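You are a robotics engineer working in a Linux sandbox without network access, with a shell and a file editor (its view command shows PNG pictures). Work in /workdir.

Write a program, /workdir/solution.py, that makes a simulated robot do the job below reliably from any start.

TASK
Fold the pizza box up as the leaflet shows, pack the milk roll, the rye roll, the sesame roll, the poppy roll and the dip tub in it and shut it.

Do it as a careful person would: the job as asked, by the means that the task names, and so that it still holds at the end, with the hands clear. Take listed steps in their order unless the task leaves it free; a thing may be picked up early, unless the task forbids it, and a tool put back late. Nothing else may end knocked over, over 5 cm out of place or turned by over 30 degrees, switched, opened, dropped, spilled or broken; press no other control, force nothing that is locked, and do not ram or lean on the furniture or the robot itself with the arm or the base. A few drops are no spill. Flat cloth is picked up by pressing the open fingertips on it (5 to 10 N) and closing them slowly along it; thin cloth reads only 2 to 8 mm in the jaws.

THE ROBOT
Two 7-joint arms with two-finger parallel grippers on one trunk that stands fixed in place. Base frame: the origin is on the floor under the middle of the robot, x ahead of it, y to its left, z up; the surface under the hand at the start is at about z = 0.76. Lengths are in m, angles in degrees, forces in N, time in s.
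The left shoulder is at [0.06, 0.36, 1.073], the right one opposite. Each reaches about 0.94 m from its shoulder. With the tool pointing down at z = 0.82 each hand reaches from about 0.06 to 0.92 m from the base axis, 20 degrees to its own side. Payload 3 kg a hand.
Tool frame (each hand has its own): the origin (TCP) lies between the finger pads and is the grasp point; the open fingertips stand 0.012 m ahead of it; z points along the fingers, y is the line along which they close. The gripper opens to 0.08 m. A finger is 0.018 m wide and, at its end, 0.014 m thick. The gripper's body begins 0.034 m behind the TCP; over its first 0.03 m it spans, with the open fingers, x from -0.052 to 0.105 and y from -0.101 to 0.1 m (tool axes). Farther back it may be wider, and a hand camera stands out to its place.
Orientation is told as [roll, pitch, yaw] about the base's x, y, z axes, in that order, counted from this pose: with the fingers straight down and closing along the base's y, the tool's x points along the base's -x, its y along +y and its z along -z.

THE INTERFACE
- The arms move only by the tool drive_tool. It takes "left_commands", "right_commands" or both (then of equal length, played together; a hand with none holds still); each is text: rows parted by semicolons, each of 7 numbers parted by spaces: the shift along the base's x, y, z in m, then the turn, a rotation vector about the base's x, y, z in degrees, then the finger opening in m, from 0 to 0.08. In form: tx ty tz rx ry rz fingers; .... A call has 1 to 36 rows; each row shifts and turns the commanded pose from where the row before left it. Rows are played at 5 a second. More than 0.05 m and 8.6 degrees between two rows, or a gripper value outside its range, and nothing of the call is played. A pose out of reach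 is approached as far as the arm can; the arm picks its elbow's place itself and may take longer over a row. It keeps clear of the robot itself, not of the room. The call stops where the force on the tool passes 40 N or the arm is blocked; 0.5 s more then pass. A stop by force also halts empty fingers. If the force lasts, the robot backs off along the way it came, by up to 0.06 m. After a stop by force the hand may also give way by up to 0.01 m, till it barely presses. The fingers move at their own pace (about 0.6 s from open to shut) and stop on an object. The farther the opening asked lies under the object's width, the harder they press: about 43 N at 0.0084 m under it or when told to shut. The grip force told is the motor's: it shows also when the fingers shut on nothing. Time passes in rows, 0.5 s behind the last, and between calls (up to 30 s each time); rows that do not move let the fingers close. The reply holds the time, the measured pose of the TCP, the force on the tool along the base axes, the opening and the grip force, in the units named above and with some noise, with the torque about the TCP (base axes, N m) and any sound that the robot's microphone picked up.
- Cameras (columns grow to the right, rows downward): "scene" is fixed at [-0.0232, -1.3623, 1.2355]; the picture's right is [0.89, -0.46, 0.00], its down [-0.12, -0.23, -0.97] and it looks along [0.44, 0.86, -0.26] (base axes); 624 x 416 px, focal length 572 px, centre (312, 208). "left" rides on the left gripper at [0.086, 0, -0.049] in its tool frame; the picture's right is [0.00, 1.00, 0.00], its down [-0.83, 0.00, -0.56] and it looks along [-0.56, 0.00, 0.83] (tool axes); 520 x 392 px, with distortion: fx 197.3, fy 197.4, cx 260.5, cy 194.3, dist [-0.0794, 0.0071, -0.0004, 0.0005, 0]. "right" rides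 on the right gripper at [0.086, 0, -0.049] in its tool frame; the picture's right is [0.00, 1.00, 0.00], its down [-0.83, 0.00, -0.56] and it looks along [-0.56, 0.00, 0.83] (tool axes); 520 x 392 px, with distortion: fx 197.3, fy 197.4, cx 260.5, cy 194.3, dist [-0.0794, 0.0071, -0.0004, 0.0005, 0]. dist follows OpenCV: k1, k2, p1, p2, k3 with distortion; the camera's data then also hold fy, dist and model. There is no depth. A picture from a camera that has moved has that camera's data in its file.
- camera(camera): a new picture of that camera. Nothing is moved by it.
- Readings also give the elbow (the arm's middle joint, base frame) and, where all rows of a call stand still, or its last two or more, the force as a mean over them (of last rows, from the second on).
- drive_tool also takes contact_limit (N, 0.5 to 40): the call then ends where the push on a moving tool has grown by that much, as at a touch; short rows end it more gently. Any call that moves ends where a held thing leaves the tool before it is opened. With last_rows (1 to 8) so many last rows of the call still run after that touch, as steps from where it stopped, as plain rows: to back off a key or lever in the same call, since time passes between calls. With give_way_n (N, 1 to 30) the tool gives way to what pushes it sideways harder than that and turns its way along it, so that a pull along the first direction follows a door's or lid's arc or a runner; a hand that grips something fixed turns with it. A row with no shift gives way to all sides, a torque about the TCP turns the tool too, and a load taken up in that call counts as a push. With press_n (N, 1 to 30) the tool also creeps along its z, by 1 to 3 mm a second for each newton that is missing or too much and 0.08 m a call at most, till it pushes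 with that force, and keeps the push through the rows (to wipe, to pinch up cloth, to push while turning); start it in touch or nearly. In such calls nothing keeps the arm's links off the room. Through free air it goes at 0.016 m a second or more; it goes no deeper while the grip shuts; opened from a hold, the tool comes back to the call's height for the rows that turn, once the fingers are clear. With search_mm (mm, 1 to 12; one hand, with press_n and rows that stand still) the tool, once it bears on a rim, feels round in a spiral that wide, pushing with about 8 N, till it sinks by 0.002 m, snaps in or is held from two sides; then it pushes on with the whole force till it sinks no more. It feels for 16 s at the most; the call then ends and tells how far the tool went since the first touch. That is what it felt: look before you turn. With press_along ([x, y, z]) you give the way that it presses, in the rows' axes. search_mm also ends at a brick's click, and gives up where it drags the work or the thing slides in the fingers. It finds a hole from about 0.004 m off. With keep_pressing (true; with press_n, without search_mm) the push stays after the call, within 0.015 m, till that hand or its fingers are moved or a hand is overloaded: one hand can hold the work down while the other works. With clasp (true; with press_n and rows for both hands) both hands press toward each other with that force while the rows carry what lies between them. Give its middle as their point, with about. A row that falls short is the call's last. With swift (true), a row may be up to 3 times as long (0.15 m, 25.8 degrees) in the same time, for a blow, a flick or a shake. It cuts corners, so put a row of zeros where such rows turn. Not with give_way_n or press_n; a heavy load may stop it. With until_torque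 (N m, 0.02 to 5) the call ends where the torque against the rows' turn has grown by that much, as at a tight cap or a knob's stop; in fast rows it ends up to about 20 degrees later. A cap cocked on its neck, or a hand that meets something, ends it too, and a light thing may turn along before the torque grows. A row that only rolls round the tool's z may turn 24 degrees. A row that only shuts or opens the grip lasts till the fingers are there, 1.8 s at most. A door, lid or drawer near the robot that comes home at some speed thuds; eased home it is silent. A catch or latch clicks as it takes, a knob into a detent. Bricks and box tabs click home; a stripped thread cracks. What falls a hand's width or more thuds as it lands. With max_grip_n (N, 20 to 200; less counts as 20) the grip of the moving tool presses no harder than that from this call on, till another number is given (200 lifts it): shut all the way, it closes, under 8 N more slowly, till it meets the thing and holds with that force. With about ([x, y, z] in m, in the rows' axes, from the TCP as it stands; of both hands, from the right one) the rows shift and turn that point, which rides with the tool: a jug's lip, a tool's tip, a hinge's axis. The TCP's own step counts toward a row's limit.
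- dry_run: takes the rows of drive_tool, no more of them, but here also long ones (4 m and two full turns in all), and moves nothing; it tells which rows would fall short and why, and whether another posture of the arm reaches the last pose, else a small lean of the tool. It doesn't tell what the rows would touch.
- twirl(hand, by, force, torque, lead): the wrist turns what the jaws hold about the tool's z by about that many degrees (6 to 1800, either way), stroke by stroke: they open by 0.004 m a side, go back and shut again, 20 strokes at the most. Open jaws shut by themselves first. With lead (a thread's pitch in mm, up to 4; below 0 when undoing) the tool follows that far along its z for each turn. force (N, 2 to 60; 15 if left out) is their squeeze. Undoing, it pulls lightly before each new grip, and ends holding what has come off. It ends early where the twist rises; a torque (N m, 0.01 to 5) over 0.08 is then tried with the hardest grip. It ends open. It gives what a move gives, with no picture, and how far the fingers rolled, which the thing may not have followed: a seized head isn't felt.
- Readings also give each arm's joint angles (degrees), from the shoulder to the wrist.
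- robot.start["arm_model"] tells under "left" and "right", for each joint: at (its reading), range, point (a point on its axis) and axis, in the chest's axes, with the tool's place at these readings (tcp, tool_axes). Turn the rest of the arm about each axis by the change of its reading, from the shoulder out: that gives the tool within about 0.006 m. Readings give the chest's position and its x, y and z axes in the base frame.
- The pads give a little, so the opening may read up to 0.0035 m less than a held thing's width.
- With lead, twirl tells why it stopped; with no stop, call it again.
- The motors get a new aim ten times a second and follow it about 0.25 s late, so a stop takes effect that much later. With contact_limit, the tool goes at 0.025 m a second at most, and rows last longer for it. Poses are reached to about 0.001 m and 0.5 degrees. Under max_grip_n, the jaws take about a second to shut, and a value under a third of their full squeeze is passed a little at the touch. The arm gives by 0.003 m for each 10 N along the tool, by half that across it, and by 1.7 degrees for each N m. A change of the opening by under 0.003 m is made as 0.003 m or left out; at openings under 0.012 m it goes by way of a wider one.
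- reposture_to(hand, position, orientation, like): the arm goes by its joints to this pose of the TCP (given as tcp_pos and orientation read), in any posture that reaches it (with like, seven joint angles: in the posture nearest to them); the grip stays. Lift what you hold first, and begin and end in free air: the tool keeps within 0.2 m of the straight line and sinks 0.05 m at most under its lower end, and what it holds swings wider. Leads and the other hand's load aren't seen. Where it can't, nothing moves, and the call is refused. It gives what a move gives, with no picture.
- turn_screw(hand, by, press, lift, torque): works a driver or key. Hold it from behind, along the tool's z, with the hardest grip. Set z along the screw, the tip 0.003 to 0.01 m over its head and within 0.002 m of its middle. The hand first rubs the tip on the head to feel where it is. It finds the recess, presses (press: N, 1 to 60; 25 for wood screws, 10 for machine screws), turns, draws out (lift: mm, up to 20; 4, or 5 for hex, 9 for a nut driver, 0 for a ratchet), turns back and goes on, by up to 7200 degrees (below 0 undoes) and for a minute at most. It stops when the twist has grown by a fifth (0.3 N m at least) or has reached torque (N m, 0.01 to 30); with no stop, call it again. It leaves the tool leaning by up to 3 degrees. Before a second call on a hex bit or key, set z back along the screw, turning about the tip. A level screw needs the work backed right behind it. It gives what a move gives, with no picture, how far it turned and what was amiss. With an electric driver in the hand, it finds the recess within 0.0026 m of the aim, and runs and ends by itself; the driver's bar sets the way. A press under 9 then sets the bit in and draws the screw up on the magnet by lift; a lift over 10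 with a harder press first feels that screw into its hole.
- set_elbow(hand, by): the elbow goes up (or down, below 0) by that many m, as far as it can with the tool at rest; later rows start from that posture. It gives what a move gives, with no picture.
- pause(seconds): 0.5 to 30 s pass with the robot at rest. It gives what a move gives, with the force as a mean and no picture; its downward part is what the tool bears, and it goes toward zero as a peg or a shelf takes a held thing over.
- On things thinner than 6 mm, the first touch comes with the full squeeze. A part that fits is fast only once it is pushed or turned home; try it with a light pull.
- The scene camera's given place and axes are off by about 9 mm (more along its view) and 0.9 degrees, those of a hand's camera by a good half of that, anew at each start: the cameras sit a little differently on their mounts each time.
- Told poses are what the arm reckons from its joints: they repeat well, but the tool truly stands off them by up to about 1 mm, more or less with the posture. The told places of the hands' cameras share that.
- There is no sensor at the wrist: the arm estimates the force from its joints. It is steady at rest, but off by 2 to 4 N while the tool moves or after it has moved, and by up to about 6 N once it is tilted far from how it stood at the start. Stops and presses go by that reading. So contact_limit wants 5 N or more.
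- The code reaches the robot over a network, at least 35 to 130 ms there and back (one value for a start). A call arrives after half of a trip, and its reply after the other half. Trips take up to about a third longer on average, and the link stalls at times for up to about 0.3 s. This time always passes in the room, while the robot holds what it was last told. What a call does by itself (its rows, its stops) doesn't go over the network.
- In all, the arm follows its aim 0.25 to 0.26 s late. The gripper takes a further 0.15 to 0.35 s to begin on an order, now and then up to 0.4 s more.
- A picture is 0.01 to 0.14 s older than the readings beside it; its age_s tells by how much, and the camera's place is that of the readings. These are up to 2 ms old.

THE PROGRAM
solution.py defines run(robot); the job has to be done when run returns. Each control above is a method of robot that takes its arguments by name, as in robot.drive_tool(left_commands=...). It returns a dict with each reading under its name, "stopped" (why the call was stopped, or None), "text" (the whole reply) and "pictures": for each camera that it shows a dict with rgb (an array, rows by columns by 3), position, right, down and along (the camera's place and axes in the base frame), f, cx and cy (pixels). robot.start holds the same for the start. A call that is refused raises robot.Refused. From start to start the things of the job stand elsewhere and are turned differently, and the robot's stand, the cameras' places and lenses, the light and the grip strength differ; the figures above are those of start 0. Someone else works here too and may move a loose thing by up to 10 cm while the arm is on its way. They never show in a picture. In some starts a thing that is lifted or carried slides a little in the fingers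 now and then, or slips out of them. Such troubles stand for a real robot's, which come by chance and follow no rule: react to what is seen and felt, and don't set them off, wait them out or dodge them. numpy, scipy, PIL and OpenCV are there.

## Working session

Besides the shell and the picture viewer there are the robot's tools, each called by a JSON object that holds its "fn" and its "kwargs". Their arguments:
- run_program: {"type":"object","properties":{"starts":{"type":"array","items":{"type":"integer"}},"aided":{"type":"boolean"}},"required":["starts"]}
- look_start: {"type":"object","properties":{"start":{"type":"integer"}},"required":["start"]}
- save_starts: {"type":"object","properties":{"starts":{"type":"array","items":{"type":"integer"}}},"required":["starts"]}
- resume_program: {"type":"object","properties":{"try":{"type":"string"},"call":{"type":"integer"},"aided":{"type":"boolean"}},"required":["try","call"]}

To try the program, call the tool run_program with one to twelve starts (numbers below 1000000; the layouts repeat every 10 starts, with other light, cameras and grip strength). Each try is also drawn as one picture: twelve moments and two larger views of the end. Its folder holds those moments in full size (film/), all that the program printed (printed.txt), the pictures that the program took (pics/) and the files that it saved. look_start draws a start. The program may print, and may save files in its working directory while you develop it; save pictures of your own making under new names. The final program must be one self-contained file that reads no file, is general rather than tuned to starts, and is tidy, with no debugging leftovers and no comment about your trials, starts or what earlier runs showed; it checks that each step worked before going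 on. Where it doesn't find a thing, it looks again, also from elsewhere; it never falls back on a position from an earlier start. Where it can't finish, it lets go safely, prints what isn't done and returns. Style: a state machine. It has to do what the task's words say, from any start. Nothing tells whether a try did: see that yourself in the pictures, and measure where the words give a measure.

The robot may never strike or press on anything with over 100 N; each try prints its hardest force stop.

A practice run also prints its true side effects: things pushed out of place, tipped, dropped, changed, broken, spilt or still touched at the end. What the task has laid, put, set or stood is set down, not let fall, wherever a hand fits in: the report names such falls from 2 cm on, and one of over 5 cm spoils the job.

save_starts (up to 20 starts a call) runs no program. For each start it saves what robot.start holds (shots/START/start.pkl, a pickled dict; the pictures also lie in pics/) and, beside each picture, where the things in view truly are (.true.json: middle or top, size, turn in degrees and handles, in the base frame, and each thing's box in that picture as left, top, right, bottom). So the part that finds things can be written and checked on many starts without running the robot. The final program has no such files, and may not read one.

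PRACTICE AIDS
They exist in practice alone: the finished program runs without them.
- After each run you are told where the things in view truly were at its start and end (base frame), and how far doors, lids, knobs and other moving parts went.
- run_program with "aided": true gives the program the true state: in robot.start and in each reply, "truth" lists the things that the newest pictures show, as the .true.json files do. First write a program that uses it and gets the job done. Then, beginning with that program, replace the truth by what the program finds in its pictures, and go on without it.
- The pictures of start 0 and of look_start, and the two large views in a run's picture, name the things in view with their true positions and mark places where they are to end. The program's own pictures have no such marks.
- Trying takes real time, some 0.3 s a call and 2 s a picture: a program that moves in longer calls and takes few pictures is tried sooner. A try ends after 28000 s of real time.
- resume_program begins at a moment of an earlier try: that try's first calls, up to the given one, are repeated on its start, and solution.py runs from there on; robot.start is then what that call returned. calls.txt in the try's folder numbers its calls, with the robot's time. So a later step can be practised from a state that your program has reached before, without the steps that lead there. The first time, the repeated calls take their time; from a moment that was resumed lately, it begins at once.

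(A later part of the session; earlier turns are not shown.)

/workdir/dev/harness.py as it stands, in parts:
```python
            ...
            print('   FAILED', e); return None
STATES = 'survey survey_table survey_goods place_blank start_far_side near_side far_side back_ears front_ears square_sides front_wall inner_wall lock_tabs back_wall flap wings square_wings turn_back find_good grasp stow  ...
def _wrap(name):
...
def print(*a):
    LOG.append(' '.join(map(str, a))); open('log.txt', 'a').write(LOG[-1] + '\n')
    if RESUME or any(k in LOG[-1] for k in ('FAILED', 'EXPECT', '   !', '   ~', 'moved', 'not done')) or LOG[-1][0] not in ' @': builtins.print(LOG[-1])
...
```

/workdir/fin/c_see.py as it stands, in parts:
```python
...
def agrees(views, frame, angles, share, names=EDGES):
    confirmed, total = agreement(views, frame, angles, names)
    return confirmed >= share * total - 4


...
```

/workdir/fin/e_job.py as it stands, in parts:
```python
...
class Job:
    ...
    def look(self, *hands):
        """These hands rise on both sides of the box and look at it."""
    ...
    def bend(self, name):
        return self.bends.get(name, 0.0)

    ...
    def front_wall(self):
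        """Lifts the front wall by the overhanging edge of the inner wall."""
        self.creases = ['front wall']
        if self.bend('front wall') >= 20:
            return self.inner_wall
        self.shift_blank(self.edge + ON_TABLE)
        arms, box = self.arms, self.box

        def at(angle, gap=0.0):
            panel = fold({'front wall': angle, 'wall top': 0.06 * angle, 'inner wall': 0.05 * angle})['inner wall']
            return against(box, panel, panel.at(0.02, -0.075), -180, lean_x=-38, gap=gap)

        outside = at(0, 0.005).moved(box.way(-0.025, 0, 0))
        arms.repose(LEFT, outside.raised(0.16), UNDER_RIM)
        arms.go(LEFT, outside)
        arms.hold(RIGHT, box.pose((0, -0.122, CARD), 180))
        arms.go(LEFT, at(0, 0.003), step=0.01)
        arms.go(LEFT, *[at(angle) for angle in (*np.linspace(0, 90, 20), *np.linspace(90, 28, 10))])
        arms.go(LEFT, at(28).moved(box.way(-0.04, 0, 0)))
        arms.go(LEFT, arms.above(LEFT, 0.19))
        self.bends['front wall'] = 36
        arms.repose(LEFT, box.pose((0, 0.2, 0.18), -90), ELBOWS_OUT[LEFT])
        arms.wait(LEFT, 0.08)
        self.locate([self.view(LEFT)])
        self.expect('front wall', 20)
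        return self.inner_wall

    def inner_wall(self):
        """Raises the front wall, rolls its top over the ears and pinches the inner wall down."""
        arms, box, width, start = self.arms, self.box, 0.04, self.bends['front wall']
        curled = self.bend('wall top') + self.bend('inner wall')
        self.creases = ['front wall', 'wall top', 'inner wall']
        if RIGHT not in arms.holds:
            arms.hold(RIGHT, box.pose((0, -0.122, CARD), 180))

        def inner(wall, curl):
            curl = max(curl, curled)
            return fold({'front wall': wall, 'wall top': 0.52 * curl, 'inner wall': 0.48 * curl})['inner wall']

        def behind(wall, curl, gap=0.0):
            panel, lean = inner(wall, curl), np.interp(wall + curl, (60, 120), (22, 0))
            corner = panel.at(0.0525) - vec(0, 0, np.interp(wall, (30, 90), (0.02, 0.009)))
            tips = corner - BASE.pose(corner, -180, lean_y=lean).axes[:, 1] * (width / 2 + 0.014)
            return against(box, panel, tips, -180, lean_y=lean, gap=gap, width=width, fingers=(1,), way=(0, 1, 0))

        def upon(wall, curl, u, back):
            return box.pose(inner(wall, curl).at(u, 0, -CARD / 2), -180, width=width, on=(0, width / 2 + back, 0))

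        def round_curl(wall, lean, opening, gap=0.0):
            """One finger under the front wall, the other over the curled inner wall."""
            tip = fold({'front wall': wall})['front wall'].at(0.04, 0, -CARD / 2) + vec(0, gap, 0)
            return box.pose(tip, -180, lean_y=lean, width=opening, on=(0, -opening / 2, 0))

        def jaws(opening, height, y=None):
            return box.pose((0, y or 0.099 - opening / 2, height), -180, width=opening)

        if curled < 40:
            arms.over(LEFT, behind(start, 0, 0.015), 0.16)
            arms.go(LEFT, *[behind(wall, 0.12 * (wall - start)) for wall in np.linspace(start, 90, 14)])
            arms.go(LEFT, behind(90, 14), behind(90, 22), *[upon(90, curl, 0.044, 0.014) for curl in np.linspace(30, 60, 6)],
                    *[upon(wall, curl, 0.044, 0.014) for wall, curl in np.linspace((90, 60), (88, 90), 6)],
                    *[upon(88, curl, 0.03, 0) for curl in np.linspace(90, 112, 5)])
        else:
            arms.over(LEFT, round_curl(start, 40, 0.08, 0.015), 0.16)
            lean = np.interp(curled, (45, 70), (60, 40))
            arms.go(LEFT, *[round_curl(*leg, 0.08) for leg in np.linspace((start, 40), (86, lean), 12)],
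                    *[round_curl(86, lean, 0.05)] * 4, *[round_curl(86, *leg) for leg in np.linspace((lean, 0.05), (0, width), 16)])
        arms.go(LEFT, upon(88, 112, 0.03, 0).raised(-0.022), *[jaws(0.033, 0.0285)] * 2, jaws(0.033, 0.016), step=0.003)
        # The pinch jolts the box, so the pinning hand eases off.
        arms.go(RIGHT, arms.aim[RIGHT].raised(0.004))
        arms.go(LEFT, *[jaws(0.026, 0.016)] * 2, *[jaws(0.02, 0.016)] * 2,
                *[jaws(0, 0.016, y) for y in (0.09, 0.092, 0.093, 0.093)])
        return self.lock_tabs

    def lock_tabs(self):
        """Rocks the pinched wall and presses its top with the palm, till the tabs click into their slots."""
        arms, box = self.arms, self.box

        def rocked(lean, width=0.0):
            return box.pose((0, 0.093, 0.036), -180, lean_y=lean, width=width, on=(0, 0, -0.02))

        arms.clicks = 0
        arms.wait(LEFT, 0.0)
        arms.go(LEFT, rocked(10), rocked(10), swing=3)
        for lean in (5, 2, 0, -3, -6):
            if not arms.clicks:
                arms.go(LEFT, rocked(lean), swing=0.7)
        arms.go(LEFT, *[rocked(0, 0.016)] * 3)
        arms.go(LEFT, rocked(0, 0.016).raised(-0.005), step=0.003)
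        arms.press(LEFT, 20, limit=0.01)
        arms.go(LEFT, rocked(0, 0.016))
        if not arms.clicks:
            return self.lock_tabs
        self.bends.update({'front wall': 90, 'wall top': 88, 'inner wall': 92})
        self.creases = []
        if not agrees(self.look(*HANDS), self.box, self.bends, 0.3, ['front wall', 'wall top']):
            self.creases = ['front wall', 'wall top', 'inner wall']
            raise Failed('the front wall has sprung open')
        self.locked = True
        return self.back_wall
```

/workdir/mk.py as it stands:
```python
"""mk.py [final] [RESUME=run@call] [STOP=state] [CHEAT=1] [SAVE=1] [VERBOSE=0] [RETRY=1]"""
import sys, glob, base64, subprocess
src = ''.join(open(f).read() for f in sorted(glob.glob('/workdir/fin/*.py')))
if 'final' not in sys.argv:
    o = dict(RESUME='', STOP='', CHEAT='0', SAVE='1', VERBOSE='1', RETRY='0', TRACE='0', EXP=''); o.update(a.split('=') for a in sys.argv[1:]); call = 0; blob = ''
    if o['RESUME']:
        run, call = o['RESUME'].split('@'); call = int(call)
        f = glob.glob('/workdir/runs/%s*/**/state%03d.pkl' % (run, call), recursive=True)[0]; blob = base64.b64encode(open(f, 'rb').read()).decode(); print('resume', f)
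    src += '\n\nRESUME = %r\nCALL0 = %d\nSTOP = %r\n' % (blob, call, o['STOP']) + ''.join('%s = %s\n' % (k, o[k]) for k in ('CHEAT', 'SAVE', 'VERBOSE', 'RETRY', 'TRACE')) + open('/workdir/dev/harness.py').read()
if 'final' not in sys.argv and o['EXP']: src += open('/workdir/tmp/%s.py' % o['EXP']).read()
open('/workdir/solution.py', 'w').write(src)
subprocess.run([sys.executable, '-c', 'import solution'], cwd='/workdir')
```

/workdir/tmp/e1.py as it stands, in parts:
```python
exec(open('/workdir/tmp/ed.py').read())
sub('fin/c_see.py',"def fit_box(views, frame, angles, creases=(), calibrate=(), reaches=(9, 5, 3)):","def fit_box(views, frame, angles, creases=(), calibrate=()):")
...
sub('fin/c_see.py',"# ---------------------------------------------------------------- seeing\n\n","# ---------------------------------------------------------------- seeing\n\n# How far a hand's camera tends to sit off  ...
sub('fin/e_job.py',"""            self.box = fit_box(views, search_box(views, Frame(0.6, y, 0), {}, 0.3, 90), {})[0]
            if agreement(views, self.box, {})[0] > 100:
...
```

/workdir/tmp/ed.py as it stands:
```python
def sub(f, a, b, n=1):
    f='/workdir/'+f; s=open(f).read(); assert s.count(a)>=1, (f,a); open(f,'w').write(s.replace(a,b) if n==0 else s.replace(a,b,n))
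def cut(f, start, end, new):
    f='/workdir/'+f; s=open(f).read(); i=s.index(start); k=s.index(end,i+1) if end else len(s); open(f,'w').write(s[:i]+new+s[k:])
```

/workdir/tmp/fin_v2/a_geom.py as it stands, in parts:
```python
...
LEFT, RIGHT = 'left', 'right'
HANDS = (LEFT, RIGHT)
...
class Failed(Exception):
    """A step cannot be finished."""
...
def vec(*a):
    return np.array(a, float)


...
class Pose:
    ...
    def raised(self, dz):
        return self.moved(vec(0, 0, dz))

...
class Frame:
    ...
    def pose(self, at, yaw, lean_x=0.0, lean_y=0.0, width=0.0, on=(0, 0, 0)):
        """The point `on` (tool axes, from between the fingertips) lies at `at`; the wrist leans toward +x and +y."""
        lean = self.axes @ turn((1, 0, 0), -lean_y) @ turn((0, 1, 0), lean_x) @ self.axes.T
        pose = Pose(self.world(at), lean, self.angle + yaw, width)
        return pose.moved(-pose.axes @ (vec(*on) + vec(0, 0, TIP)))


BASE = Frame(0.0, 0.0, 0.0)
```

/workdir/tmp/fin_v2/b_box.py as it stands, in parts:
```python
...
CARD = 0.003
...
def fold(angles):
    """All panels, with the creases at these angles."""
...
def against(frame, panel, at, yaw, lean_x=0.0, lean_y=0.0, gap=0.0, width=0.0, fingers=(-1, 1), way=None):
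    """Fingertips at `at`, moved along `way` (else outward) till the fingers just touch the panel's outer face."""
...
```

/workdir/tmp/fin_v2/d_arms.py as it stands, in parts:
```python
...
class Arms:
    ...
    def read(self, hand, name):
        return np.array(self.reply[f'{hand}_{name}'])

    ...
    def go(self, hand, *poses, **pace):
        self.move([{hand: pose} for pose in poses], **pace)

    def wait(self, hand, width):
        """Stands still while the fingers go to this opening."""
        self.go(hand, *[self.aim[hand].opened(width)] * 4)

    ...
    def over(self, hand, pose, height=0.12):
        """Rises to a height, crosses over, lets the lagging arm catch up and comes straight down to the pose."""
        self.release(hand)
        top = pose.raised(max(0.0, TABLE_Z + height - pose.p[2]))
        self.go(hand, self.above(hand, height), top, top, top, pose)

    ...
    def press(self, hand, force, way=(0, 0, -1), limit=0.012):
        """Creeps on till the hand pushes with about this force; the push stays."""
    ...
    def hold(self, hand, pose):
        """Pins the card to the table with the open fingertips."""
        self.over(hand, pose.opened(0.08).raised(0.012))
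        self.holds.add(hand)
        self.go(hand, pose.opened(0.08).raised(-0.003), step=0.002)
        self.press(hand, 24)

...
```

{"fn": "resume_program", "kwargs": {"try": "106_start2026", "call": 196, "aided": true}}

```text
start 2026: the program ran to its end; ended at 595 s after 237 calls; force stops 1, the hardest at 43 N; side effects: none; picture: runs/107_start2026/film.png
truly, at the start (base frame, m): pizza box middle [0.552, -0.187, 0.761], turned 150.0 degrees; milk roll middle [0.435, 0.242, 0.782], turned -88.0 degrees; pizza box inside top [0.551, -0.189, 0.763], turned 150.0 degrees; rye roll middle [0.439, 0.158, 0.781], turned -63.0 degrees; sesame roll middle [0.521, 0.246, 0.781], turned -38.0 degrees; poppy roll middle [0.525, 0.162, 0.781], turned -13.0 degrees; dip tub middle [0.625, 0.14, 0.773], turned -90.0 degrees; pizza box left side middle [0.655, -0.246, 0.761], turned to 0.0 degrees (shut 90.0, open 0.0); pizza box back wall middle [0.491, -0.295, 0.761], turned to -0.0 degrees (shut 90.0, open 0.0); pizza box left back ear middle [0.595, -0.352, 0.761], turned to 0.0 degrees (shut 90.0, open 0.0); pizza box right side middle [0.449, -0.129, 0.761], turned to 0.0 degrees (shut 90.0, open 0.0); pizza box front wall middle [0.613, -0.08, 0.761], turned to -0.0 degrees (shut 90.0, open 0.0); pizza box left front ear middle [0.715, -0.139, 0.761], turned to -0.0 degrees (shut 90.0, open 0.0); pizza box right back ear middle [0.389, -0.236, 0.761], turned to 0.0 degrees (shut 90.0, open 0.0); pizza box wall top middle [0.628, -0.054, 0.761], turned to -0.0 degrees (shut 90.0, open 0.0); pizza box leaflet middle [0.78, 0.26, 0.893], turned -75.0 degrees
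truly, at the end (base frame, m): pizza box middle [0.411, -0.133, 0.761], turned -174.0 degrees; milk roll middle [0.435, 0.242, 0.782], turned -88.0 degrees; pizza box inside top [0.412, -0.134, 0.763], turned -174.0 degrees; rye roll middle [0.439, 0.158, 0.781], turned -63.0 degrees; pizza box inner wall middle [0.4, -0.029, 0.816], turned to 83.2 degrees (shut 90.0, open 0.0); pizza box wall top middle [0.397, -0.004, 0.807], turned to 30.5 degrees (shut 90.0, open 0.0); pizza box front wall middle [0.399, -0.02, 0.783], turned to 52.0 degrees (shut 90.0, open 0.0); pizza box left front ear middle [0.463, -0.032, 0.788], turned to 87.0 degrees (shut 90.0, open 0.0); pizza box right front ear middle [0.338, -0.045, 0.789], turned to 86.3 degrees (shut 90.0, open 0.0); pizza box right back ear middle [0.359, -0.235, 0.789], turned to 85.8 degrees (shut 90.0, open 0.0); pizza box left back ear middle [0.484, -0.221, 0.788], turned to 84.1 degrees (shut 90.0, open 0.0); pizza box back wall middle [0.425, -0.255, 0.762], turned to 0.6 degrees (shut 90.0, open 0.0); pizza box left side middle [0.503, -0.123, 0.788], turned to 89.5 degrees (shut 90.0, open 0.0); pizza box right side middle [0.32, -0.143, 0.788], turned to 88.1 degrees (shut 90.0, open 0.0); pizza box lid middle [0.438, -0.372, 0.762], turned to -0.8 degrees (shut 90.0, open 0.0); pizza box right lid wing middle [0.331, -0.388, 0.762], turned to 0.1 degrees (shut 90.0, open 0.0)
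truly, parts that move: pizza box left side turns from 90 (shut) to 0 (open) degrees: 0 at the start, -0.1 to 156.3 on the way, 89.5 at the end; pizza box back wall turns from 90 (shut) to 0 (open) degrees: -0 at the start, -0.1 to 24.4 on the way, 0.6 at the end; pizza box left back ear turns from 90 (shut) to 0 (open) degrees: 0 at the start, -54.6 to 161.7 on the way, 84.1 at the end; pizza box right side turns from 90 (shut) to 0 (open) degrees: 0 at the start, 0 to 155.2 on the way, 88.1 at the end; pizza box front wall turns from 90 (shut) to 0 (open) degrees: -0 at the start, -0.3 to 90.6 on the way, 52 at the end; pizza box left front ear turns from 90 (shut) to 0 (open) degrees: -0 at the start, -63.1 to 162.8 on the way, 87 at the end; pizza box right back ear turns from 90 (shut) to 0 (open) degrees: 0 at the start, -59.5 to 162 on the way, 85.8 at the end; pizza box wall top turns from 90 (shut) to 0 (open) degrees: -0 at the start, -23.3 to 88.9 on the way, 30.5 at the end
-0. -1.  1.]
   look 283 (0.411 -0.136 6.0) err 0.2 0.8 0.9 135/203 | fw 48/49 wt 13/-3 iw 64/79
@283 inner_wall
   peek 286 r 4/19 w 0.0798 0.0800 [-0. -1.] -0.9 fw 49 wt -3 iw 79 [-1.  2.  1.] [ 0. -2. -1.]
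   peek 289 r 8/19 w 0.0798 0.0800 [-0. -1.] -0.9 fw 49 wt -3 iw 79 [-1.  2.  2.] [-0. -0.  0.]
   peek 292 r 12/19 w 0.0798 0.0800 [-0. -1.] -0.9 fw 49 wt -3 iw 79 [-1.  2.  2.] [ 1. -1.  0.]
   peek 295 r 16/19 w 0.0798 0.0800 [-0. -1.] -0.9 fw 49 wt -3 iw 79 [-0.  2.  2.] [-1. -2.  1.]
   peek 298 r 19/19 w 0.0798 0.0800 [-0. -1.] -0.8 fw 49 wt -3 iw 79 [-1.  1.  3.] [ 0. -1.  1.]
   peek 303 l 4/22 w 0.0798 0.0799 [-0. -1.] -0.8 fw 49 wt -3 iw 79 [-0.  2.  2.] [-1. -6. 23.]
   peek 306 l 8/22 w 0.0798 0.0799 [-0. -1.] -0.8 fw 49 wt -3 iw 79 [-1.  1.  2.] [-2. -7. 24.]
   peek 309 l 12/22 w 0.0798 0.0799 [-0. -1.] -0.8 fw 49 wt -3 iw 79 [-0.  2.  2.] [-3. -7. 25.]
   peek 312 l 16/22 w 0.0798 0.0799 [-0. -1.] -0.8 fw 49 wt -3 iw 79 [-1.  1.  3.] [-2. -7. 24.]
   peek 315 l 20/22 w 0.0798 0.0799 [-0. -1.] -0.8 fw 49 wt -3 iw 79 [-1.  1.  3.] [-2. -5. 24.]
   peek 318 l 22/22 w 0.0798 0.0799 [-0. -1.] -0.8 fw 49 wt -3 iw 79 [-1.  3.  2.] [-1. -6. 22.]
   peek 321 l 4/32 w 0.0798 0.0799 [-0. -1.] -0.8 fw 58 wt -2 iw 79 [1. 3. 1.] [-1. -6. 24.]
   peek 324 l 8/32 w 0.0799 0.0799 [-0. -1.] -0.8 fw 72 wt -2 iw 79 [-3.  4.  1.] [-1. -5. 23.]
   peek 327 l 12/32 w 0.0800 0.0799 [-0. -1.] -0.8 fw 85 wt -2 iw 79 [-0.  4. -1.] [-1. -5. 24.]
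   peek 330 l 16/32 w 0.0550 0.0792 [ 1. -2.] -0.7 fw 70 wt -23 iw 110 [-2. 15.  1.] [-0. -8. 23.]
   peek 333 l 20/32 w 0.0519 0.0792 [ 0. -2.] -0.8 fw 70 wt -21 iw 117 [-1. 13.  3.] [ 1. -8. 22.]
   peek 336 l 24/32 w 0.0492 0.0792 [ 0. -2.] -0.8 fw 72 wt -16 iw 120 [-4. 12.  2.] [ 0. -8. 23.]
   peek 339 l 28/32 w 0.0477 0.0792 [ 0. -2.] -0.8 fw 77 wt -15 iw 124 [-3.  5.  1.] [ 0. -7. 23.]
   peek 342 l 32/32 w 0.0462 0.0792 [ 0. -2.] -0.8 fw 80 wt -20 iw 137 [-1.  2.  2.] [ 0. -6. 23.]
   peek 345 l 4/12 w 0.0459 0.0793 [ 1. -2.] -0.7 fw 80 wt -18 iw 136 [-2.  5. 14.] [ 1. -6. 22.]
   peek 348 l 8/12 w 0.0452 0.0793 [ 1. -2.] -0.7 fw 82 wt -17 iw 137 [ 1.  3. 18.] [ 1. -6. 22.]
   peek 351 l 12/12 w 0.0425 0.0793 [ 1. -2.] -0.7 fw 84 wt -6 iw 133 [ 2.  2. 24.] [ 1. -5. 22.]
@353 lock_tabs
@365 lock_tabs
@377 lock_tabs
@390 lock_tabs
@403 lock_tabs
@416 lock_tabs
Not done: folding the box, packing the milk roll, packing the rye roll, packing the sesame roll, packing the poppy roll, packing the dip tub, shutting the box
```

```bash
cd /workdir; head -34 runs/107_start2026/log.txt | cut -c1-170
```

```text
@196 inner_wall
   peek 199 r 4/18 w 0.0800 0.0800 [0. 1.] 0.2 fw 49 wt 44 iw 1 [-1. -0.  1.] [ 0. -1.  1.]
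   peek 202 r 8/18 w 0.0800 0.0800 [0. 1.] 0.2 fw 49 wt 44 iw 1 [-1.  1.  2.] [-0. -2.  1.]
   peek 205 r 12/18 w 0.0800 0.0800 [0. 1.] 0.2 fw 49 wt 44 iw 1 [-0.  2.  2.] [-0. -2.  1.]
   peek 208 r 16/18 w 0.0800 0.0800 [0. 1.] 0.2 fw 49 wt 44 iw 1 [-1.  0.  2.] [1. 1. 1.]
   peek 211 r 18/18 w 0.0800 0.0800 [0. 1.] 0.1 fw 49 wt 44 iw 1 [1. 2. 0.] [ 0. -0.  1.]
   peek 217 l 4/23 w 0.0800 0.0800 [0. 1.] 0.1 fw 49 wt 44 iw 1 [-1.  2.  2.] [-2. -6. 26.]
   peek 220 l 8/23 w 0.0800 0.0800 [1. 1.] -0.0 fw 49 wt 44 iw 1 [-0.  2.  3.] [-2. -6. 24.]
   peek 223 l 12/23 w 0.0800 0.0800 [1. 1.] -0.0 fw 49 wt 44 iw 1 [1. 3. 1.] [-2. -6. 24.]
   peek 226 l 16/23 w 0.0800 0.0800 [1. 1.] -0.0 fw 49 wt 44 iw 1 [1. 3. 4.] [-2. -6. 24.]
   peek 229 l 20/23 w 0.0800 0.0800 [1. 1.] -0.0 fw 49 wt 44 iw 1 [-0.  2. -1.] [-2. -5. 24.]
   peek 232 l 23/23 w 0.0800 0.0800 [1. 1.] -0.0 fw 49 wt 44 iw 1 [-0.  2.  3.] [-1. -4. 24.]
   peek 235 l 4/32 w 0.0800 0.0800 [1. 1.] -0.0 fw 58 wt 44 iw 2 [-0.  3.  1.] [-1. -5. 24.]
   peek 238 l 8/32 w 0.0800 0.0800 [1. 1.] -0.0 fw 72 wt 44 iw 2 [0. 4. 2.] [-2. -5. 23.]
   peek 241 l 12/32 w 0.0800 0.0800 [1. 1.] -0.0 fw 85 wt 44 iw 2 [1. 5. 2.] [-2. -5. 24.]
   peek 244 l 16/32 w 0.0657 0.0800 [1. 0.] -0.0 fw 66 wt 61 iw 4 [-1. 17.  4.] [-1. -7. 23.]
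   peek 247 l 20/32 w 0.0623 0.0800 [1. 0.] -0.0 fw 65 wt 73 iw 7 [ 2. 18.  1.] [-0. -8. 23.]
   peek 250 l 24/32 w 0.0588 0.0799 [ 1. -0.] -0.1 fw 66 wt 84 iw 10 [-0. 13.  2.] [-1. -9. 23.]
   peek 253 l 28/32 w 0.0575 0.0799 [ 1. -0.] -0.1 fw 72 wt 89 iw 12 [1. 3. 2.] [-1. -8. 24.]
   peek 256 l 32/32 w 0.0560 0.0799 [2. 1.] -0.0 fw 76 wt 72 iw 43 [-2. -1.  2.] [ 0. -6. 23.]
   peek 259 l 4/12 w 0.0475 0.0800 [2. 1.] -0.0 fw 79 wt -1 iw 121 [-5.  6. 18.] [ 0. -7. 22.]
   peek 262 l 8/12 w 0.0471 0.0800 [2. 1.] -0.0 fw 80 wt -4 iw 123 [-6. 10. 26.] [ 1. -6. 22.]
   ! 263 inner_wall stopped in row 4 (left hand): the force on the tool passed its limit at 43 N (the readings
inner_wall: stopped in row 4 (left hand): the force on the tool passed its limit at 43 N (the readings are from after the stop)
   peek 270 lr 4/13 w 0.0798 0.0800 [ 9. 12.] 7.1 fw 49 wt -3 iw 79 [-1.  1.  1.] [-0.  1.  1.]
   peek 273 lr 8/13 w 0.0798 0.0800 [ 9. 12.] 7.1 fw 49 wt -3 iw 79 [ 0. -1.  1.] [ 1.  1. -2.]
   peek 276 lr 12/13 w 0.0798 0.0800 [ 9. 12.] 7.2 fw 49 wt -3 iw 79 [-1.  1.  2.] [ 2. -0.  1.]
   peek 279 lr 13/13 w 0.0798 0.0800 [ 9. 12.] 7.1 fw 49 wt -3 iw 79 [-1.  2.  2.] [-0. -1.  1.]
   look 283 (0.411 -0.136 6.0) err 0.2 0.8 0.9 135/203 | fw 48/49 wt 13/-3 iw 64/79
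@283 inner_wall
   peek 286 r 4/19 w 0.0798 0.0800 [-0. -1.] -0.9 fw 49 wt -3 iw 79 [-1.  2.  1.] [ 0. -2. -1.]
   peek 289 r 8/19 w 0.0798 0.0800 [-0. -1.] -0.9 fw 49 wt -3 iw 79 [-1.  2.  2.] [-0. -0.  0.]
   peek 292 r 12/19 w 0.0798 0.0800 [-0. -1.] -0.9 fw 49 wt -3 iw 79 [-1.  2.  2.] [ 1. -1.  0.]
   peek 295 r 16/19 w 0.0798 0.0800 [-0. -1.] -0.9 fw 49 wt -3 iw 79 [-0.  2.  2.] [-1. -2.  1.]
```

```bash
cd /workdir; python - <<'EOF'
exec(open('/workdir/tmp/ed.py').read())
f='fin/e_job.py'
sub(f,'''            lean = np.interp(curled, (45, 70), (60, 40))
            arms.go(LEFT, *[round_curl(*leg, 0.08) for leg in np.linspace((start, 40), (86, lean), 12)],
                    *[round_curl(86, lean, 0.05)] * 4, *[round_curl(86, *leg) for leg in np.linspace((lean, 0.05), (0, width), 16)])''',
'''            arms.go(LEFT, *[round_curl(wall, 40, 0.08) for wall in np.linspace(start, 86, 12)],
                    *[round_curl(86, 40, 0.055)] * 4, *[round_curl(86, *leg) for leg in np.linspace((40, 0.055), (0, width), 11)])''')
sub(f,"if curled < 40:","if curled < 15 and start < 75:")
sub(f,'''            curl = max(curl, curled)
''','')
sub(f,'''            arms.hold(RIGHT, box.pose((0, -0.122, CARD), 180))

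        def inner(wall, curl):''','''            arms.hold(RIGHT, box.pose((0, -0.122, CARD), 180))
        if 15 <= curled < 75 and start < 75:
            return self.uncurl

        def inner(wall, curl):''')
sub(f,'''    def lock_tabs(self):''','''    def uncurl(self):
        """Strokes a half curled front wall flat again, for the fingers would catch it edge on."""
        arms, bent = self.arms, {name: self.bend(name) for name in self.creases}

        def at(share, gap=0.0):
            inner = fold({name: share * angle for name, angle in bent.items()})['inner wall']
            return self.box.pose(inner.at(0.032, 0, CARD / 2) - vec(0, gap, 0), -90, lean_y=-10, on=(0.009, 0, 0))

        arms.over(LEFT, at(1, 0.045), 0.16)
        arms.go(LEFT, *[at(share) for share in np.linspace(1, 0, 16)], at(0), step=0.01)
        self.bends.update(dict.fromkeys(bent, 0.0))
        self.look(*HANDS)
        return self.front_wall

    def lock_tabs(self):''')
sub('dev/harness.py',"inner_wall lock_tabs","inner_wall uncurl lock_tabs")
EOF
python - <<'EOF'
import glob,numpy as np
exec(''.join(open(f).read() for f in sorted(glob.glob('/workdir/fin/*.py'))))
p=BASE.pose((0,0,0),-90,lean_y=-10); print(p.axes.round(2))
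EOF
python mk.py RESUME=106_start2026@196 SAVE=0 RETRY=1 STOP=back_wall
```

```text
[[-0.    1.    0.  ]
 [ 0.98  0.    0.17]
 [ 0.17  0.   -0.98]]
resume /workdir/runs/106_start2026/state196.pkl
```

{"fn": "resume_program", "kwargs": {"try": "106_start2026", "call": 196, "aided": true}}

```text
start 2026: the program ran to its end; ended at 591 s after 122 calls; force stops 0; side effects: none; picture: runs/108_start2026/film.png
truly, at the start (base frame, m): pizza box middle [0.552, -0.187, 0.761], turned 150.0 degrees; milk roll middle [0.435, 0.242, 0.782], turned -88.0 degrees; pizza box inside top [0.551, -0.189, 0.763], turned 150.0 degrees; rye roll middle [0.439, 0.158, 0.781], turned -63.0 degrees; sesame roll middle [0.521, 0.246, 0.781], turned -38.0 degrees; poppy roll middle [0.525, 0.162, 0.781], turned -13.0 degrees; dip tub middle [0.625, 0.14, 0.773], turned -90.0 degrees; pizza box left side middle [0.655, -0.246, 0.761], turned to 0.0 degrees (shut 90.0, open 0.0); pizza box back wall middle [0.491, -0.295, 0.761], turned to -0.0 degrees (shut 90.0, open 0.0); pizza box left back ear middle [0.595, -0.352, 0.761], turned to 0.0 degrees (shut 90.0, open 0.0); pizza box right side middle [0.449, -0.129, 0.761], turned to 0.0 degrees (shut 90.0, open 0.0); pizza box front wall middle [0.613, -0.08, 0.761], turned to -0.0 degrees (shut 90.0, open 0.0); pizza box left front ear middle [0.715, -0.139, 0.761], turned to -0.0 degrees (shut 90.0, open 0.0); pizza box right back ear middle [0.389, -0.236, 0.761], turned to 0.0 degrees (shut 90.0, open 0.0); pizza box wall top middle [0.628, -0.054, 0.761], turned to -0.0 degrees (shut 90.0, open 0.0); pizza box leaflet middle [0.78, 0.26, 0.893], turned -75.0 degrees
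truly, at the end (base frame, m): pizza box middle [0.397, -0.15, 0.761], turned 179.0 degrees; milk roll middle [0.435, 0.242, 0.782], turned -88.0 degrees; pizza box inside top [0.397, -0.151, 0.763], turned 179.0 degrees; rye roll middle [0.439, 0.158, 0.781], turned -63.0 degrees; sesame roll middle [0.521, 0.246, 0.781], turned -38.0 degrees; poppy roll middle [0.525, 0.162, 0.781], turned -13.0 degrees; dip tub middle [0.625, 0.14, 0.773], turned -90.0 degrees; pizza box left front ear middle [0.462, -0.055, 0.789], turned to 85.4 degrees (shut 90.0, open 0.0); pizza box right front ear middle [0.335, -0.054, 0.789], turned to 86.2 degrees (shut 90.0, open 0.0); pizza box left back ear middle [0.459, -0.246, 0.789], turned to 84.7 degrees (shut 90.0, open 0.0); pizza box right back ear middle [0.332, -0.244, 0.789], turned to 86.4 degrees (shut 90.0, open 0.0); pizza box front wall middle [0.399, -0.027, 0.767], turned to 11.9 degrees (shut 90.0, open 0.0); pizza box inner wall middle [0.399, 0.027, 0.79], turned to 0.1 degrees (shut 90.0, open 0.0); pizza box wall top middle [0.399, 0.002, 0.774], turned to 20.7 degrees (shut 90.0, open 0.0); pizza box back wall middle [0.395, -0.273, 0.762], turned to 0.4 degrees (shut 90.0, open 0.0); pizza box left side middle [0.49, -0.151, 0.788], turned to 87.3 degrees (shut 90.0, open 0.0)
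truly, parts that move: pizza box left side turns from 90 (shut) to 0 (open) degrees: 0 at the start, 0 to 89.5 on the way, 87.3 at the end; pizza box back wall turns from 90 (shut) to 0 (open) degrees: -0 at the start, -0 to 1.6 on the way, 0.4 at the end; pizza box left back ear turns from 90 (shut) to 0 (open) degrees: 0 at the start, 0 to 84.9 on the way, 84.7 at the end; pizza box right side turns from 90 (shut) to 0 (open) degrees: 0 at the start, 0 to 88.1 on the way, 88.1 at the end; pizza box front wall turns from 90 (shut) to 0 (open) degrees: -0 at the start, -0.1 to 68.5 on the way, 11.9 at the end; pizza box left front ear turns from 90 (shut) to 0 (open) degrees: -0 at the start, -0 to 87.4 on the way, 85.4 at the end; pizza box right back ear turns from 90 (shut) to 0 (open) degrees: 0 at the start, 0 to 86.6 on the way, 86.4 at the end; pizza box wall top turns from 90 (shut) to 0 (open) degrees: -0 at the start, -0 to 44.2 on the way, 20.7 at the end
@196 inner_wall
@199 uncurl
   look 207 (0.403 -0.146 -1.1) err -0.0 -0.1 -0.2 179/195 | fw 15/14 wt -8/17 iw 23/-1
@207 front_wall
   look 217 (0.397 -0.149 0.2) err -0.4 -0.3 -0.1 177/193 | fw 16/14
   look 230 (0.397 -0.149 -0.9) err 0.5 1.4 0.6 73/79 | fw 36/?
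@230 inner_wall
@236 lock_tabs
@249 lock_tabs
@262 lock_tabs
@275 lock_tabs
@288 lock_tabs
@301 lock_tabs
Not done: folding the box, packing the milk roll, packing the rye roll, packing the sesame roll, packing the poppy roll, packing the dip tub, shutting the box
```

```bash
cd /workdir; python - <<'EOF'
exec(open('/workdir/tmp/ed.py').read())
f='fin/e_job.py'
cut(f,"    def uncurl(self):","    def lock_tabs(self):","")
sub(f,'''        if 15 <= curled < 75 and start < 75:
            return self.uncurl
''','')
sub(f,'''        else:
            arms.over(LEFT, round_curl(''','''        elif curled < 75 and start < 75:
            legs = [*np.linspace((start, curled), (68, 104), 16), *np.linspace((68, 104), (88, 104), 10)]
            arms.over(LEFT, upon(start, curled, 0.036, 0.036), 0.16)
            arms.go(LEFT, *[upon(*leg, 0.036, 0.014) for leg in legs])
        else:
            arms.over(LEFT, round_curl(''')
sub('dev/harness.py',"inner_wall uncurl lock_tabs","inner_wall lock_tabs")
EOF
python mk.py RESUME=106_start2026@196 SAVE=0 RETRY=0 STOP=back_wall TRACE=4
```

```text
resume /workdir/runs/106_start2026/state196.pkl
```

{"fn": "resume_program", "kwargs": {"try": "106_start2026", "call": 196, "aided": true}}

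```text
start 2026: the program ran to its end; ended at 457 s after 96 calls; force stops 0; side effects: none; picture: runs/109_start2026/film.png
truly, at the start (base frame, m): pizza box middle [0.552, -0.187, 0.761], turned 150.0 degrees; milk roll middle [0.435, 0.242, 0.782], turned -88.0 degrees; pizza box inside top [0.551, -0.189, 0.763], turned 150.0 degrees; rye roll middle [0.439, 0.158, 0.781], turned -63.0 degrees; sesame roll middle [0.521, 0.246, 0.781], turned -38.0 degrees; poppy roll middle [0.525, 0.162, 0.781], turned -13.0 degrees; dip tub middle [0.625, 0.14, 0.773], turned -90.0 degrees; pizza box left side middle [0.655, -0.246, 0.761], turned to 0.0 degrees (shut 90.0, open 0.0); pizza box back wall middle [0.491, -0.295, 0.761], turned to -0.0 degrees (shut 90.0, open 0.0); pizza box left back ear middle [0.595, -0.352, 0.761], turned to 0.0 degrees (shut 90.0, open 0.0); pizza box right side middle [0.449, -0.129, 0.761], turned to 0.0 degrees (shut 90.0, open 0.0); pizza box front wall middle [0.613, -0.08, 0.761], turned to -0.0 degrees (shut 90.0, open 0.0); pizza box left front ear middle [0.715, -0.139, 0.761], turned to -0.0 degrees (shut 90.0, open 0.0); pizza box right back ear middle [0.389, -0.236, 0.761], turned to 0.0 degrees (shut 90.0, open 0.0); pizza box wall top middle [0.628, -0.054, 0.761], turned to -0.0 degrees (shut 90.0, open 0.0); pizza box leaflet middle [0.78, 0.26, 0.893], turned -75.0 degrees
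truly, at the end (base frame, m): pizza box middle [0.403, -0.146, 0.761], turned 179.0 degrees; milk roll middle [0.435, 0.242, 0.782], turned -88.0 degrees; pizza box inside top [0.403, -0.148, 0.763], turned 179.0 degrees; rye roll middle [0.439, 0.158, 0.781], turned -63.0 degrees; sesame roll middle [0.521, 0.246, 0.781], turned -38.0 degrees; poppy roll middle [0.525, 0.162, 0.781], turned -13.0 degrees; dip tub middle [0.625, 0.14, 0.773], turned -90.0 degrees; pizza box wall top middle [0.405, -0.053, 0.815], turned to 86.9 degrees (shut 90.0, open 0.0); pizza box front wall middle [0.405, -0.05, 0.788], turned to 89.5 degrees (shut 90.0, open 0.0); pizza box inner wall middle [0.405, -0.057, 0.789], turned to 92.4 degrees (shut 90.0, open 0.0); pizza box right front ear middle [0.342, -0.052, 0.788], turned to 89.6 degrees (shut 90.0, open 0.0); pizza box left back ear middle [0.463, -0.244, 0.788], turned to 84.8 degrees (shut 90.0, open 0.0); pizza box right back ear middle [0.338, -0.24, 0.788], turned to 86.5 degrees (shut 90.0, open 0.0); pizza box back wall middle [0.4, -0.27, 0.762], turned to 0.4 degrees (shut 90.0, open 0.0); pizza box lid middle [0.398, -0.388, 0.762], turned to -0.5 degrees (shut 90.0, open 0.0); pizza box left lid wing middle [0.506, -0.394, 0.762], turned to 1.0 degrees (shut 90.0, open 0.0)
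truly, parts that move: pizza box left side turns from 90 (shut) to 0 (open) degrees: 0 at the start, 0 to 90.6 on the way, 90.1 at the end; pizza box back wall turns from 90 (shut) to 0 (open) degrees: -0 at the start, -0 to 0.4 on the way, 0.4 at the end; pizza box left back ear turns from 90 (shut) to 0 (open) degrees: 0 at the start, 0 to 84.9 on the way, 84.8 at the end; pizza box right side turns from 90 (shut) to 0 (open) degrees: 0 at the start, 0 to 91 on the way, 89.1 at the end; pizza box front wall turns from 90 (shut) to 0 (open) degrees: -0 at the start, -0 to 90.6 on the way, 89.5 at the end; pizza box left front ear turns from 90 (shut) to 0 (open) degrees: -0 at the start, -0 to 93.5 on the way, 89.6 at the end; pizza box right back ear turns from 90 (shut) to 0 (open) degrees: 0 at the start, 0 to 86.6 on the way, 86.5 at the end; pizza box wall top turns from 90 (shut) to 0 (open) degrees: -0 at the start, -0 to 98.4 on the way, 86.9 at the end
@196 inner_wall
   peek 199 r 4/18 w 0.0800 0.0800 [0. 1.] 0.2 fw 49 wt 44 iw 1 [-1. -0.  1.] [ 0. -1.  1.]
   peek 202 r 8/18 w 0.0800 0.0800 [0. 0.] 0.2 fw 49 wt 44 iw 1 [-1.  1.  1.] [-1. -2. -1.]
   peek 205 r 12/18 w 0.0800 0.0800 [0. 1.] 0.1 fw 49 wt 44 iw 1 [-1.  1.  1.] [ 1. -0.  2.]
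   peek 208 r 16/18 w 0.0800 0.0800 [0. 1.] 0.1 fw 49 wt 44 iw 1 [-0.  1.  2.] [-0.  1.  0.]
   peek 211 r 18/18 w 0.0800 0.0800 [0. 1.] 0.1 fw 49 wt 44 iw 1 [-0.  0.  1.] [-1. -1.  1.]
   peek 217 l 4/17 w 0.0400 0.0799 [1. 1.] -0.0 fw 49 wt 44 iw 1 [-2.  0.  2.] [-2. -6. 23.]
   peek 220 l 8/17 w 0.0400 0.0799 [1. 1.] -0.0 fw 49 wt 44 iw 1 [0. 1. 2.] [-3. -6. 25.]
   peek 223 l 12/17 w 0.0400 0.0799 [1. 1.] -0.0 fw 49 wt 44 iw 1 [1. 1. 0.] [-3. -6. 24.]
   peek 226 l 16/17 w 0.0400 0.0799 [1. 1.] 0.0 fw 49 wt 44 iw 1 [-1.  1.  4.] [-2. -6. 24.]
   peek 229 l 17/17 w 0.0400 0.0799 [1. 1.] 0.0 fw 49 wt 44 iw 1 [-0.  1. -0.] [-3. -6. 24.]
   peek 232 l 4/26 w 0.0399 0.0799 [1. 1.] 0.0 fw 56 wt 51 iw 2 [-1.  1.  2.] [-2. -5. 23.]
   peek 235 l 8/26 w 0.0399 0.0799 [1. 1.] 0.0 fw 60 wt 63 iw 4 [-2.  1.  4.] [-2. -5. 23.]
   peek 238 l 12/26 w 0.0399 0.0799 [1. 1.] 0.0 fw 65 wt 74 iw 6 [0. 2. 5.] [-2. -5. 23.]
   peek 241 l 16/26 w 0.0400 0.0799 [1. 1.] -0.0 fw 70 wt 86 iw 7 [1. 2. 7.] [-2. -5. 23.]
   peek 244 l 20/26 w 0.0400 0.0799 [1. 1.] -0.0 fw 76 wt 87 iw 7 [2. 1. 4.] [-2. -6. 24.]
   peek 247 l 24/26 w 0.0399 0.0799 [1. 1.] -0.0 fw 85 wt 87 iw 7 [1. 4. 4.] [-2. -5. 23.]
   peek 250 l 26/26 w 0.0399 0.0799 [1. 1.] -0.0 fw 90 wt 87 iw 7 [1. 1. 5.] [-2. -5. 23.]
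   peek 253 l 4/16 w 0.0399 0.0799 [1. 1.] -0.0 fw 91 wt 98 iw 15 [1. 0. 8.] [-2. -6. 23.]
   peek 256 l 8/16 w 0.0401 0.0799 [1. 1.] -0.0 fw 91 wt 98 iw 32 [-1. -1.  8.] [-2. -5. 23.]
   peek 259 l 12/16 w 0.0329 0.0799 [1. 1.] -0.0 fw 90 wt 97 iw 42 [-1. -0.  4.] [-2. -4. 23.]
   peek 262 l 16/16 w 0.0329 0.0799 [1. 1.] 0.1 fw 90 wt 98 iw 50 [-2. -0.  5.] [-2. -5. 23.]
@264 lock_tabs
   peek 279 lr 4/15 w 0.0798 0.0800 [1. 1.] 0.1  [-0. -0.  2.] [-1. -0.  1.]
   peek 282 lr 8/15 w 0.0798 0.0800 [1. 1.] 0.1  [-1.  3.  1.] [-1.  1.  1.]
   peek 285 lr 12/15 w 0.0798 0.0800 [1. 1.] 0.1  [-1.  1.  2.] [ 0. -1. -0.]
   peek 288 lr 15/15 w 0.0798 0.0800 [1. 1.] 0.1  [-2.  2.  0.] [-0.  2.  0.]
   look 292 (0.403 -0.146 -1.1) err -0.5 -0.1 -0.2 203/203 | 
@292 back_wall
```

```bash
cd /workdir; python - <<'EOF'
exec(open('/workdir/tmp/ed.py').read())
f='fin/e_job.py'
cut(f,"    def inner_wall(self):",None,'''    def inner_wall(self):
        """Raises the front wall, rolls its top over the ears and pinches the inner wall down.

        If the top is curled from an earlier attempt, the fingers take another way, so as not to catch it edge on."""
        arms, box, width, start = self.arms, self.box, 0.04, self.bends['front wall']
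        curled, sprung = self.bend('wall top') + self.bend('inner wall'), start < 75
        self.creases = ['front wall', 'wall top', 'inner wall']
        if sprung:
            arms.clicks = 0
        if RIGHT not in arms.holds:
            arms.hold(RIGHT, box.pose((0, -0.122, CARD), 180))

        def inner(wall, curl):
            return fold({'front wall': wall, 'wall top': 0.52 * curl, 'inner wall': 0.48 * curl})['inner wall']

        def behind(wall, curl, gap=0.0):
            panel, lean = inner(wall, curl), np.interp(wall + curl, (60, 120), (22, 0))
            corner = panel.at(0.0525) - vec(0, 0, np.interp(wall, (30, 90), (0.02, 0.009)))
            tips = corner - BASE.pose(corner, -180, lean_y=lean).axes[:, 1] * (width / 2 + 0.014)
            return against(box, panel, tips, -180, lean_y=lean, gap=gap, width=width, fingers=(1,), way=(0, 1, 0))

        def upon(wall, curl, u, back):
            return box.pose(inner(wall, curl).at(u, 0, -CARD / 2), -180, width=width, on=(0, width / 2 + back, 0))

        def round_curl(wall, lean, opening, gap=0.0):
            """One finger under the front wall, the other over the curled inner wall."""
            tip = fold({'front wall': wall})['front wall'].at(0.04, 0, -CARD / 2) + vec(0, gap, 0)
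            return box.pose(tip, -180, lean_y=lean, width=opening, on=(0, -opening / 2, 0))

        def jaws(opening, height, y=None):
            return box.pose((0, y or 0.099 - opening / 2, height), -180, width=opening)

        if sprung and curled < 15:
            arms.over(LEFT, behind(start, 0, 0.015), 0.16)
            arms.go(LEFT, *[behind(wall, 0.12 * (wall - start)) for wall in np.linspace(start, 90, 14)])
            arms.go(LEFT, behind(90, 14), behind(90, 22), *[upon(90, curl, 0.044, 0.014) for curl in np.linspace(30, 60, 6)],
                    *[upon(wall, curl, 0.044, 0.014) for wall, curl in np.linspace((90, 60), (88, 90), 6)],
                    *[upon(88, curl, 0.03, 0) for curl in np.linspace(90, 112, 5)])
        elif sprung and curled < 75:
            legs = [*np.linspace((start, curled), (68, 104), 16), *np.linspace((68, 104), (88, 104), 10)]
            arms.over(LEFT, upon(start, curled, 0.036, 0.036), 0.16)
            arms.go(LEFT, *[upon(*leg, 0.036, 0.014) for leg in legs])
        else:
            arms.over(LEFT, round_curl(start, 40, 0.08, 0.015), 0.16)
            arms.go(LEFT, *[round_curl(wall, 40, 0.08) for wall in np.linspace(start, 86, 12)], *[round_curl(86, 40, 0.055)] * 4,
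                    *[round_curl(86, *leg) for leg in np.linspace((40, 0.055), (0, width), 11)])
        arms.go(LEFT, upon(88, 112, 0.03, 0).raised(-0.022), *[jaws(0.033, 0.0285)] * 2, jaws(0.033, 0.016), step=0.003)
        # The pinch jolts the box, so the pinning hand eases off first.
        arms.go(RIGHT, arms.aim[RIGHT].raised(0.004))
        arms.go(LEFT, *[jaws(0.026, 0.016)] * 2, *[jaws(0.02, 0.016)] * 2,
                *[jaws(0, 0.016, y) for y in (0.09, 0.092, 0.093, 0.093)])
        return self.lock_tabs

    def lock_tabs(self):
        """Rocks the pinched wall and presses its top with the palm, till the tabs click into their slots."""
        arms, box = self.arms, self.box

        def rocked(lean, width=0.0):
            return box.pose((0, 0.093, 0.036), -180, lean_y=lean, width=width, on=(0, 0, -0.02))

        arms.wait(LEFT, 0.0)
        if not 0.005 < arms.read(LEFT, 'gripper_width') < 0.028:
            raise Failed('the fingers do not hold the doubled wall')
        if not arms.clicks:
            arms.go(LEFT, rocked(10), rocked(10), swing=3)
        for lean in (5, 2, 0, -3, -6):
            if not arms.clicks:
                arms.go(LEFT, rocked(lean), swing=0.7)
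        arms.go(LEFT, *[rocked(0, 0.016)] * 3)
        arms.go(LEFT, rocked(0, 0.016).raised(-0.005), step=0.003)
        arms.press(LEFT, 20, limit=0.01)
        arms.go(LEFT, rocked(0, 0.016))
        if not arms.clicks:
            return self.lock_tabs
        self.bends.update({'front wall': 90, 'wall top': 88, 'inner wall': 92})
        self.creases = []
        if not agrees(self.look(*HANDS), self.box, self.bends, 0.3, ['front wall', 'wall top']):
            self.creases = ['front wall', 'wall top', 'inner wall']
            raise Failed('the front wall has sprung open')
        self.locked = True
        return self.back_wall
''')
EOF
python mk.py final; python dev/dry.py 06
```

```text
== layout 0
inner_wall   | gap=-3(hand/hand inner_wall+48)Traceback (most recent call last):
  File "/workdir/dev/dry.py", line 24, in <module>
    name = state.__name__; state = state(); o = io.StringIO()
                                   ~~~~~^^
  File "<string>", line 1186, in lock_tabs
Failed: the fingers do not hold the doubled wall
```

{"fn": "save_starts", "kwargs": {"starts": [3000,3001,3002,3003,3004,3005,3006,3007,3008,3009,3010,3011,3012,3013,3014,3015,3016,3017,3018,3019]}}

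```text
shots/3000: start.pkl, pics/000_scene.true.json, pics/000_right.true.json, pics/000_left.true.json
shots/3001: start.pkl, pics/000_scene.true.json, pics/000_right.true.json, pics/000_left.true.json
shots/3002: start.pkl, pics/000_scene.true.json, pics/000_right.true.json, pics/000_left.true.json
shots/3003: start.pkl, pics/000_scene.true.json, pics/000_right.true.json, pics/000_left.true.json
shots/3004: start.pkl, pics/000_scene.true.json, pics/000_right.true.json, pics/000_left.true.json
shots/3005: start.pkl, pics/000_scene.true.json, pics/000_right.true.json, pics/000_left.true.json
shots/3006: start.pkl, pics/000_scene.true.json, pics/000_right.true.json, pics/000_left.true.json
shots/3007: start.pkl, pics/000_scene.true.json, pics/000_right.true.json, pics/000_left.true.json
shots/3008: start.pkl, pics/000_scene.true.json, pics/000_right.true.json, pics/000_left.true.json
shots/3009: start.pkl, pics/000_scene.true.json, pics/000_right.true.json, pics/000_left.true.json
shots/3010: start.pkl, pics/000_scene.true.json, pics/000_right.true.json, pics/000_left.true.json
shots/3011: start.pkl, pics/000_scene.true.json, pics/000_right.true.json, pics/000_left.true.json
shots/3012: start.pkl, pics/000_scene.true.json, pics/000_right.true.json, pics/000_left.true.json
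shots/3013: start.pkl, pics/000_scene.true.json, pics/000_right.true.json, pics/000_left.true.json
shots/3014: start.pkl, pics/000_scene.true.json, pics/000_right.true.json, pics/000_left.true.json
shots/3015: start.pkl, pics/000_scene.true.json, pics/000_right.true.json, pics/000_left.true.json
shots/3016: start.pkl, pics/000_scene.true.json, pics/000_right.true.json, pics/000_left.true.json
shots/3017: start.pkl, pics/000_scene.true.json, pics/000_right.true.json, pics/000_left.true.json
shots/3018: start.pkl, pics/000_scene.true.json, pics/000_right.true.json, pics/000_left.true.json
shots/3019: start.pkl, pics/000_scene.true.json, pics/000_right.true.json, pics/000_left.true.json
```

{"fn": "save_starts", "kwargs": {"starts": [3020,3021,3022,3023,3024,3025,3026,3027,3028,3029,3030,3031,3032,3033,3034,3035,3036,3037,3038,3039]}}

```text
shots/3020: start.pkl, pics/000_scene.true.json, pics/000_right.true.json, pics/000_left.true.json
shots/3021: start.pkl, pics/000_scene.true.json, pics/000_right.true.json, pics/000_left.true.json
shots/3022: start.pkl, pics/000_scene.true.json, pics/000_right.true.json, pics/000_left.true.json
shots/3023: start.pkl, pics/000_scene.true.json, pics/000_right.true.json, pics/000_left.true.json
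shots/3024: start.pkl, pics/000_scene.true.json, pics/000_right.true.json, pics/000_left.true.json
shots/3025: start.pkl, pics/000_scene.true.json, pics/000_right.true.json, pics/000_left.true.json
shots/3026: start.pkl, pics/000_scene.true.json, pics/000_right.true.json, pics/000_left.true.json
shots/3027: start.pkl, pics/000_scene.true.json, pics/000_right.true.json, pics/000_left.true.json
shots/3028: start.pkl, pics/000_scene.true.json, pics/000_right.true.json, pics/000_left.true.json
shots/3029: start.pkl, pics/000_scene.true.json, pics/000_right.true.json, pics/000_left.true.json
shots/3030: start.pkl, pics/000_scene.true.json, pics/000_right.true.json, pics/000_left.true.json
shots/3031: start.pkl, pics/000_scene.true.json, pics/000_right.true.json, pics/000_left.true.json
shots/3032: start.pkl, pics/000_scene.true.json, pics/000_right.true.json, pics/000_left.true.json
shots/3033: start.pkl, pics/000_scene.true.json, pics/000_right.true.json, pics/000_left.true.json
shots/3034: start.pkl, pics/000_scene.true.json, pics/000_right.true.json, pics/000_left.true.json
shots/3035: start.pkl, pics/000_scene.true.json, pics/000_right.true.json, pics/000_left.true.json
shots/3036: start.pkl, pics/000_scene.true.json, pics/000_right.true.json, pics/000_left.true.json
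shots/3037: start.pkl, pics/000_scene.true.json, pics/000_right.true.json, pics/000_left.true.json
shots/3038: start.pkl, pics/000_scene.true.json, pics/000_right.true.json, pics/000_left.true.json
shots/3039: start.pkl, pics/000_scene.true.json, pics/000_right.true.json, pics/000_left.true.json
```

{"fn": "save_starts", "kwargs": {"starts": [3040,3041,3042,3043,3044,3045,3046,3047,3048,3049,3050,3051,3052,3053,3054,3055,3056,3057,3058,3059]}}

```text
shots/3040: start.pkl, pics/000_scene.true.json, pics/000_right.true.json, pics/000_left.true.json
shots/3041: start.pkl, pics/000_scene.true.json, pics/000_right.true.json, pics/000_left.true.json
shots/3042: start.pkl, pics/000_scene.true.json, pics/000_right.true.json, pics/000_left.true.json
shots/3043: start.pkl, pics/000_scene.true.json, pics/000_right.true.json, pics/000_left.true.json
shots/3044: start.pkl, pics/000_scene.true.json, pics/000_right.true.json, pics/000_left.true.json
shots/3045: start.pkl, pics/000_scene.true.json, pics/000_right.true.json, pics/000_left.true.json
shots/3046: start.pkl, pics/000_scene.true.json, pics/000_right.true.json, pics/000_left.true.json
shots/3047: start.pkl, pics/000_scene.true.json, pics/000_right.true.json, pics/000_left.true.json
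shots/3048: start.pkl, pics/000_scene.true.json, pics/000_right.true.json, pics/000_left.true.json
shots/3049: start.pkl, pics/000_scene.true.json, pics/000_right.true.json, pics/000_left.true.json
shots/3050: start.pkl, pics/000_scene.true.json, pics/000_right.true.json, pics/000_left.true.json
shots/3051: start.pkl, pics/000_scene.true.json, pics/000_right.true.json, pics/000_left.true.json
shots/3052: start.pkl, pics/000_scene.true.json, pics/000_right.true.json, pics/000_left.true.json
shots/3053: start.pkl, pics/000_scene.true.json, pics/000_right.true.json, pics/000_left.true.json
shots/3054: start.pkl, pics/000_scene.true.json, pics/000_right.true.json, pics/000_left.true.json
shots/3055: start.pkl, pics/000_scene.true.json, pics/000_right.true.json, pics/000_left.true.json
shots/3056: start.pkl, pics/000_scene.true.json, pics/000_right.true.json, pics/000_left.true.json
shots/3057: start.pkl, pics/000_scene.true.json, pics/000_right.true.json, pics/000_left.true.json
shots/3058: start.pkl, pics/000_scene.true.json, pics/000_right.true.json, pics/000_left.true.json
shots/3059: start.pkl, pics/000_scene.true.json, pics/000_right.true.json, pics/000_left.true.json
```

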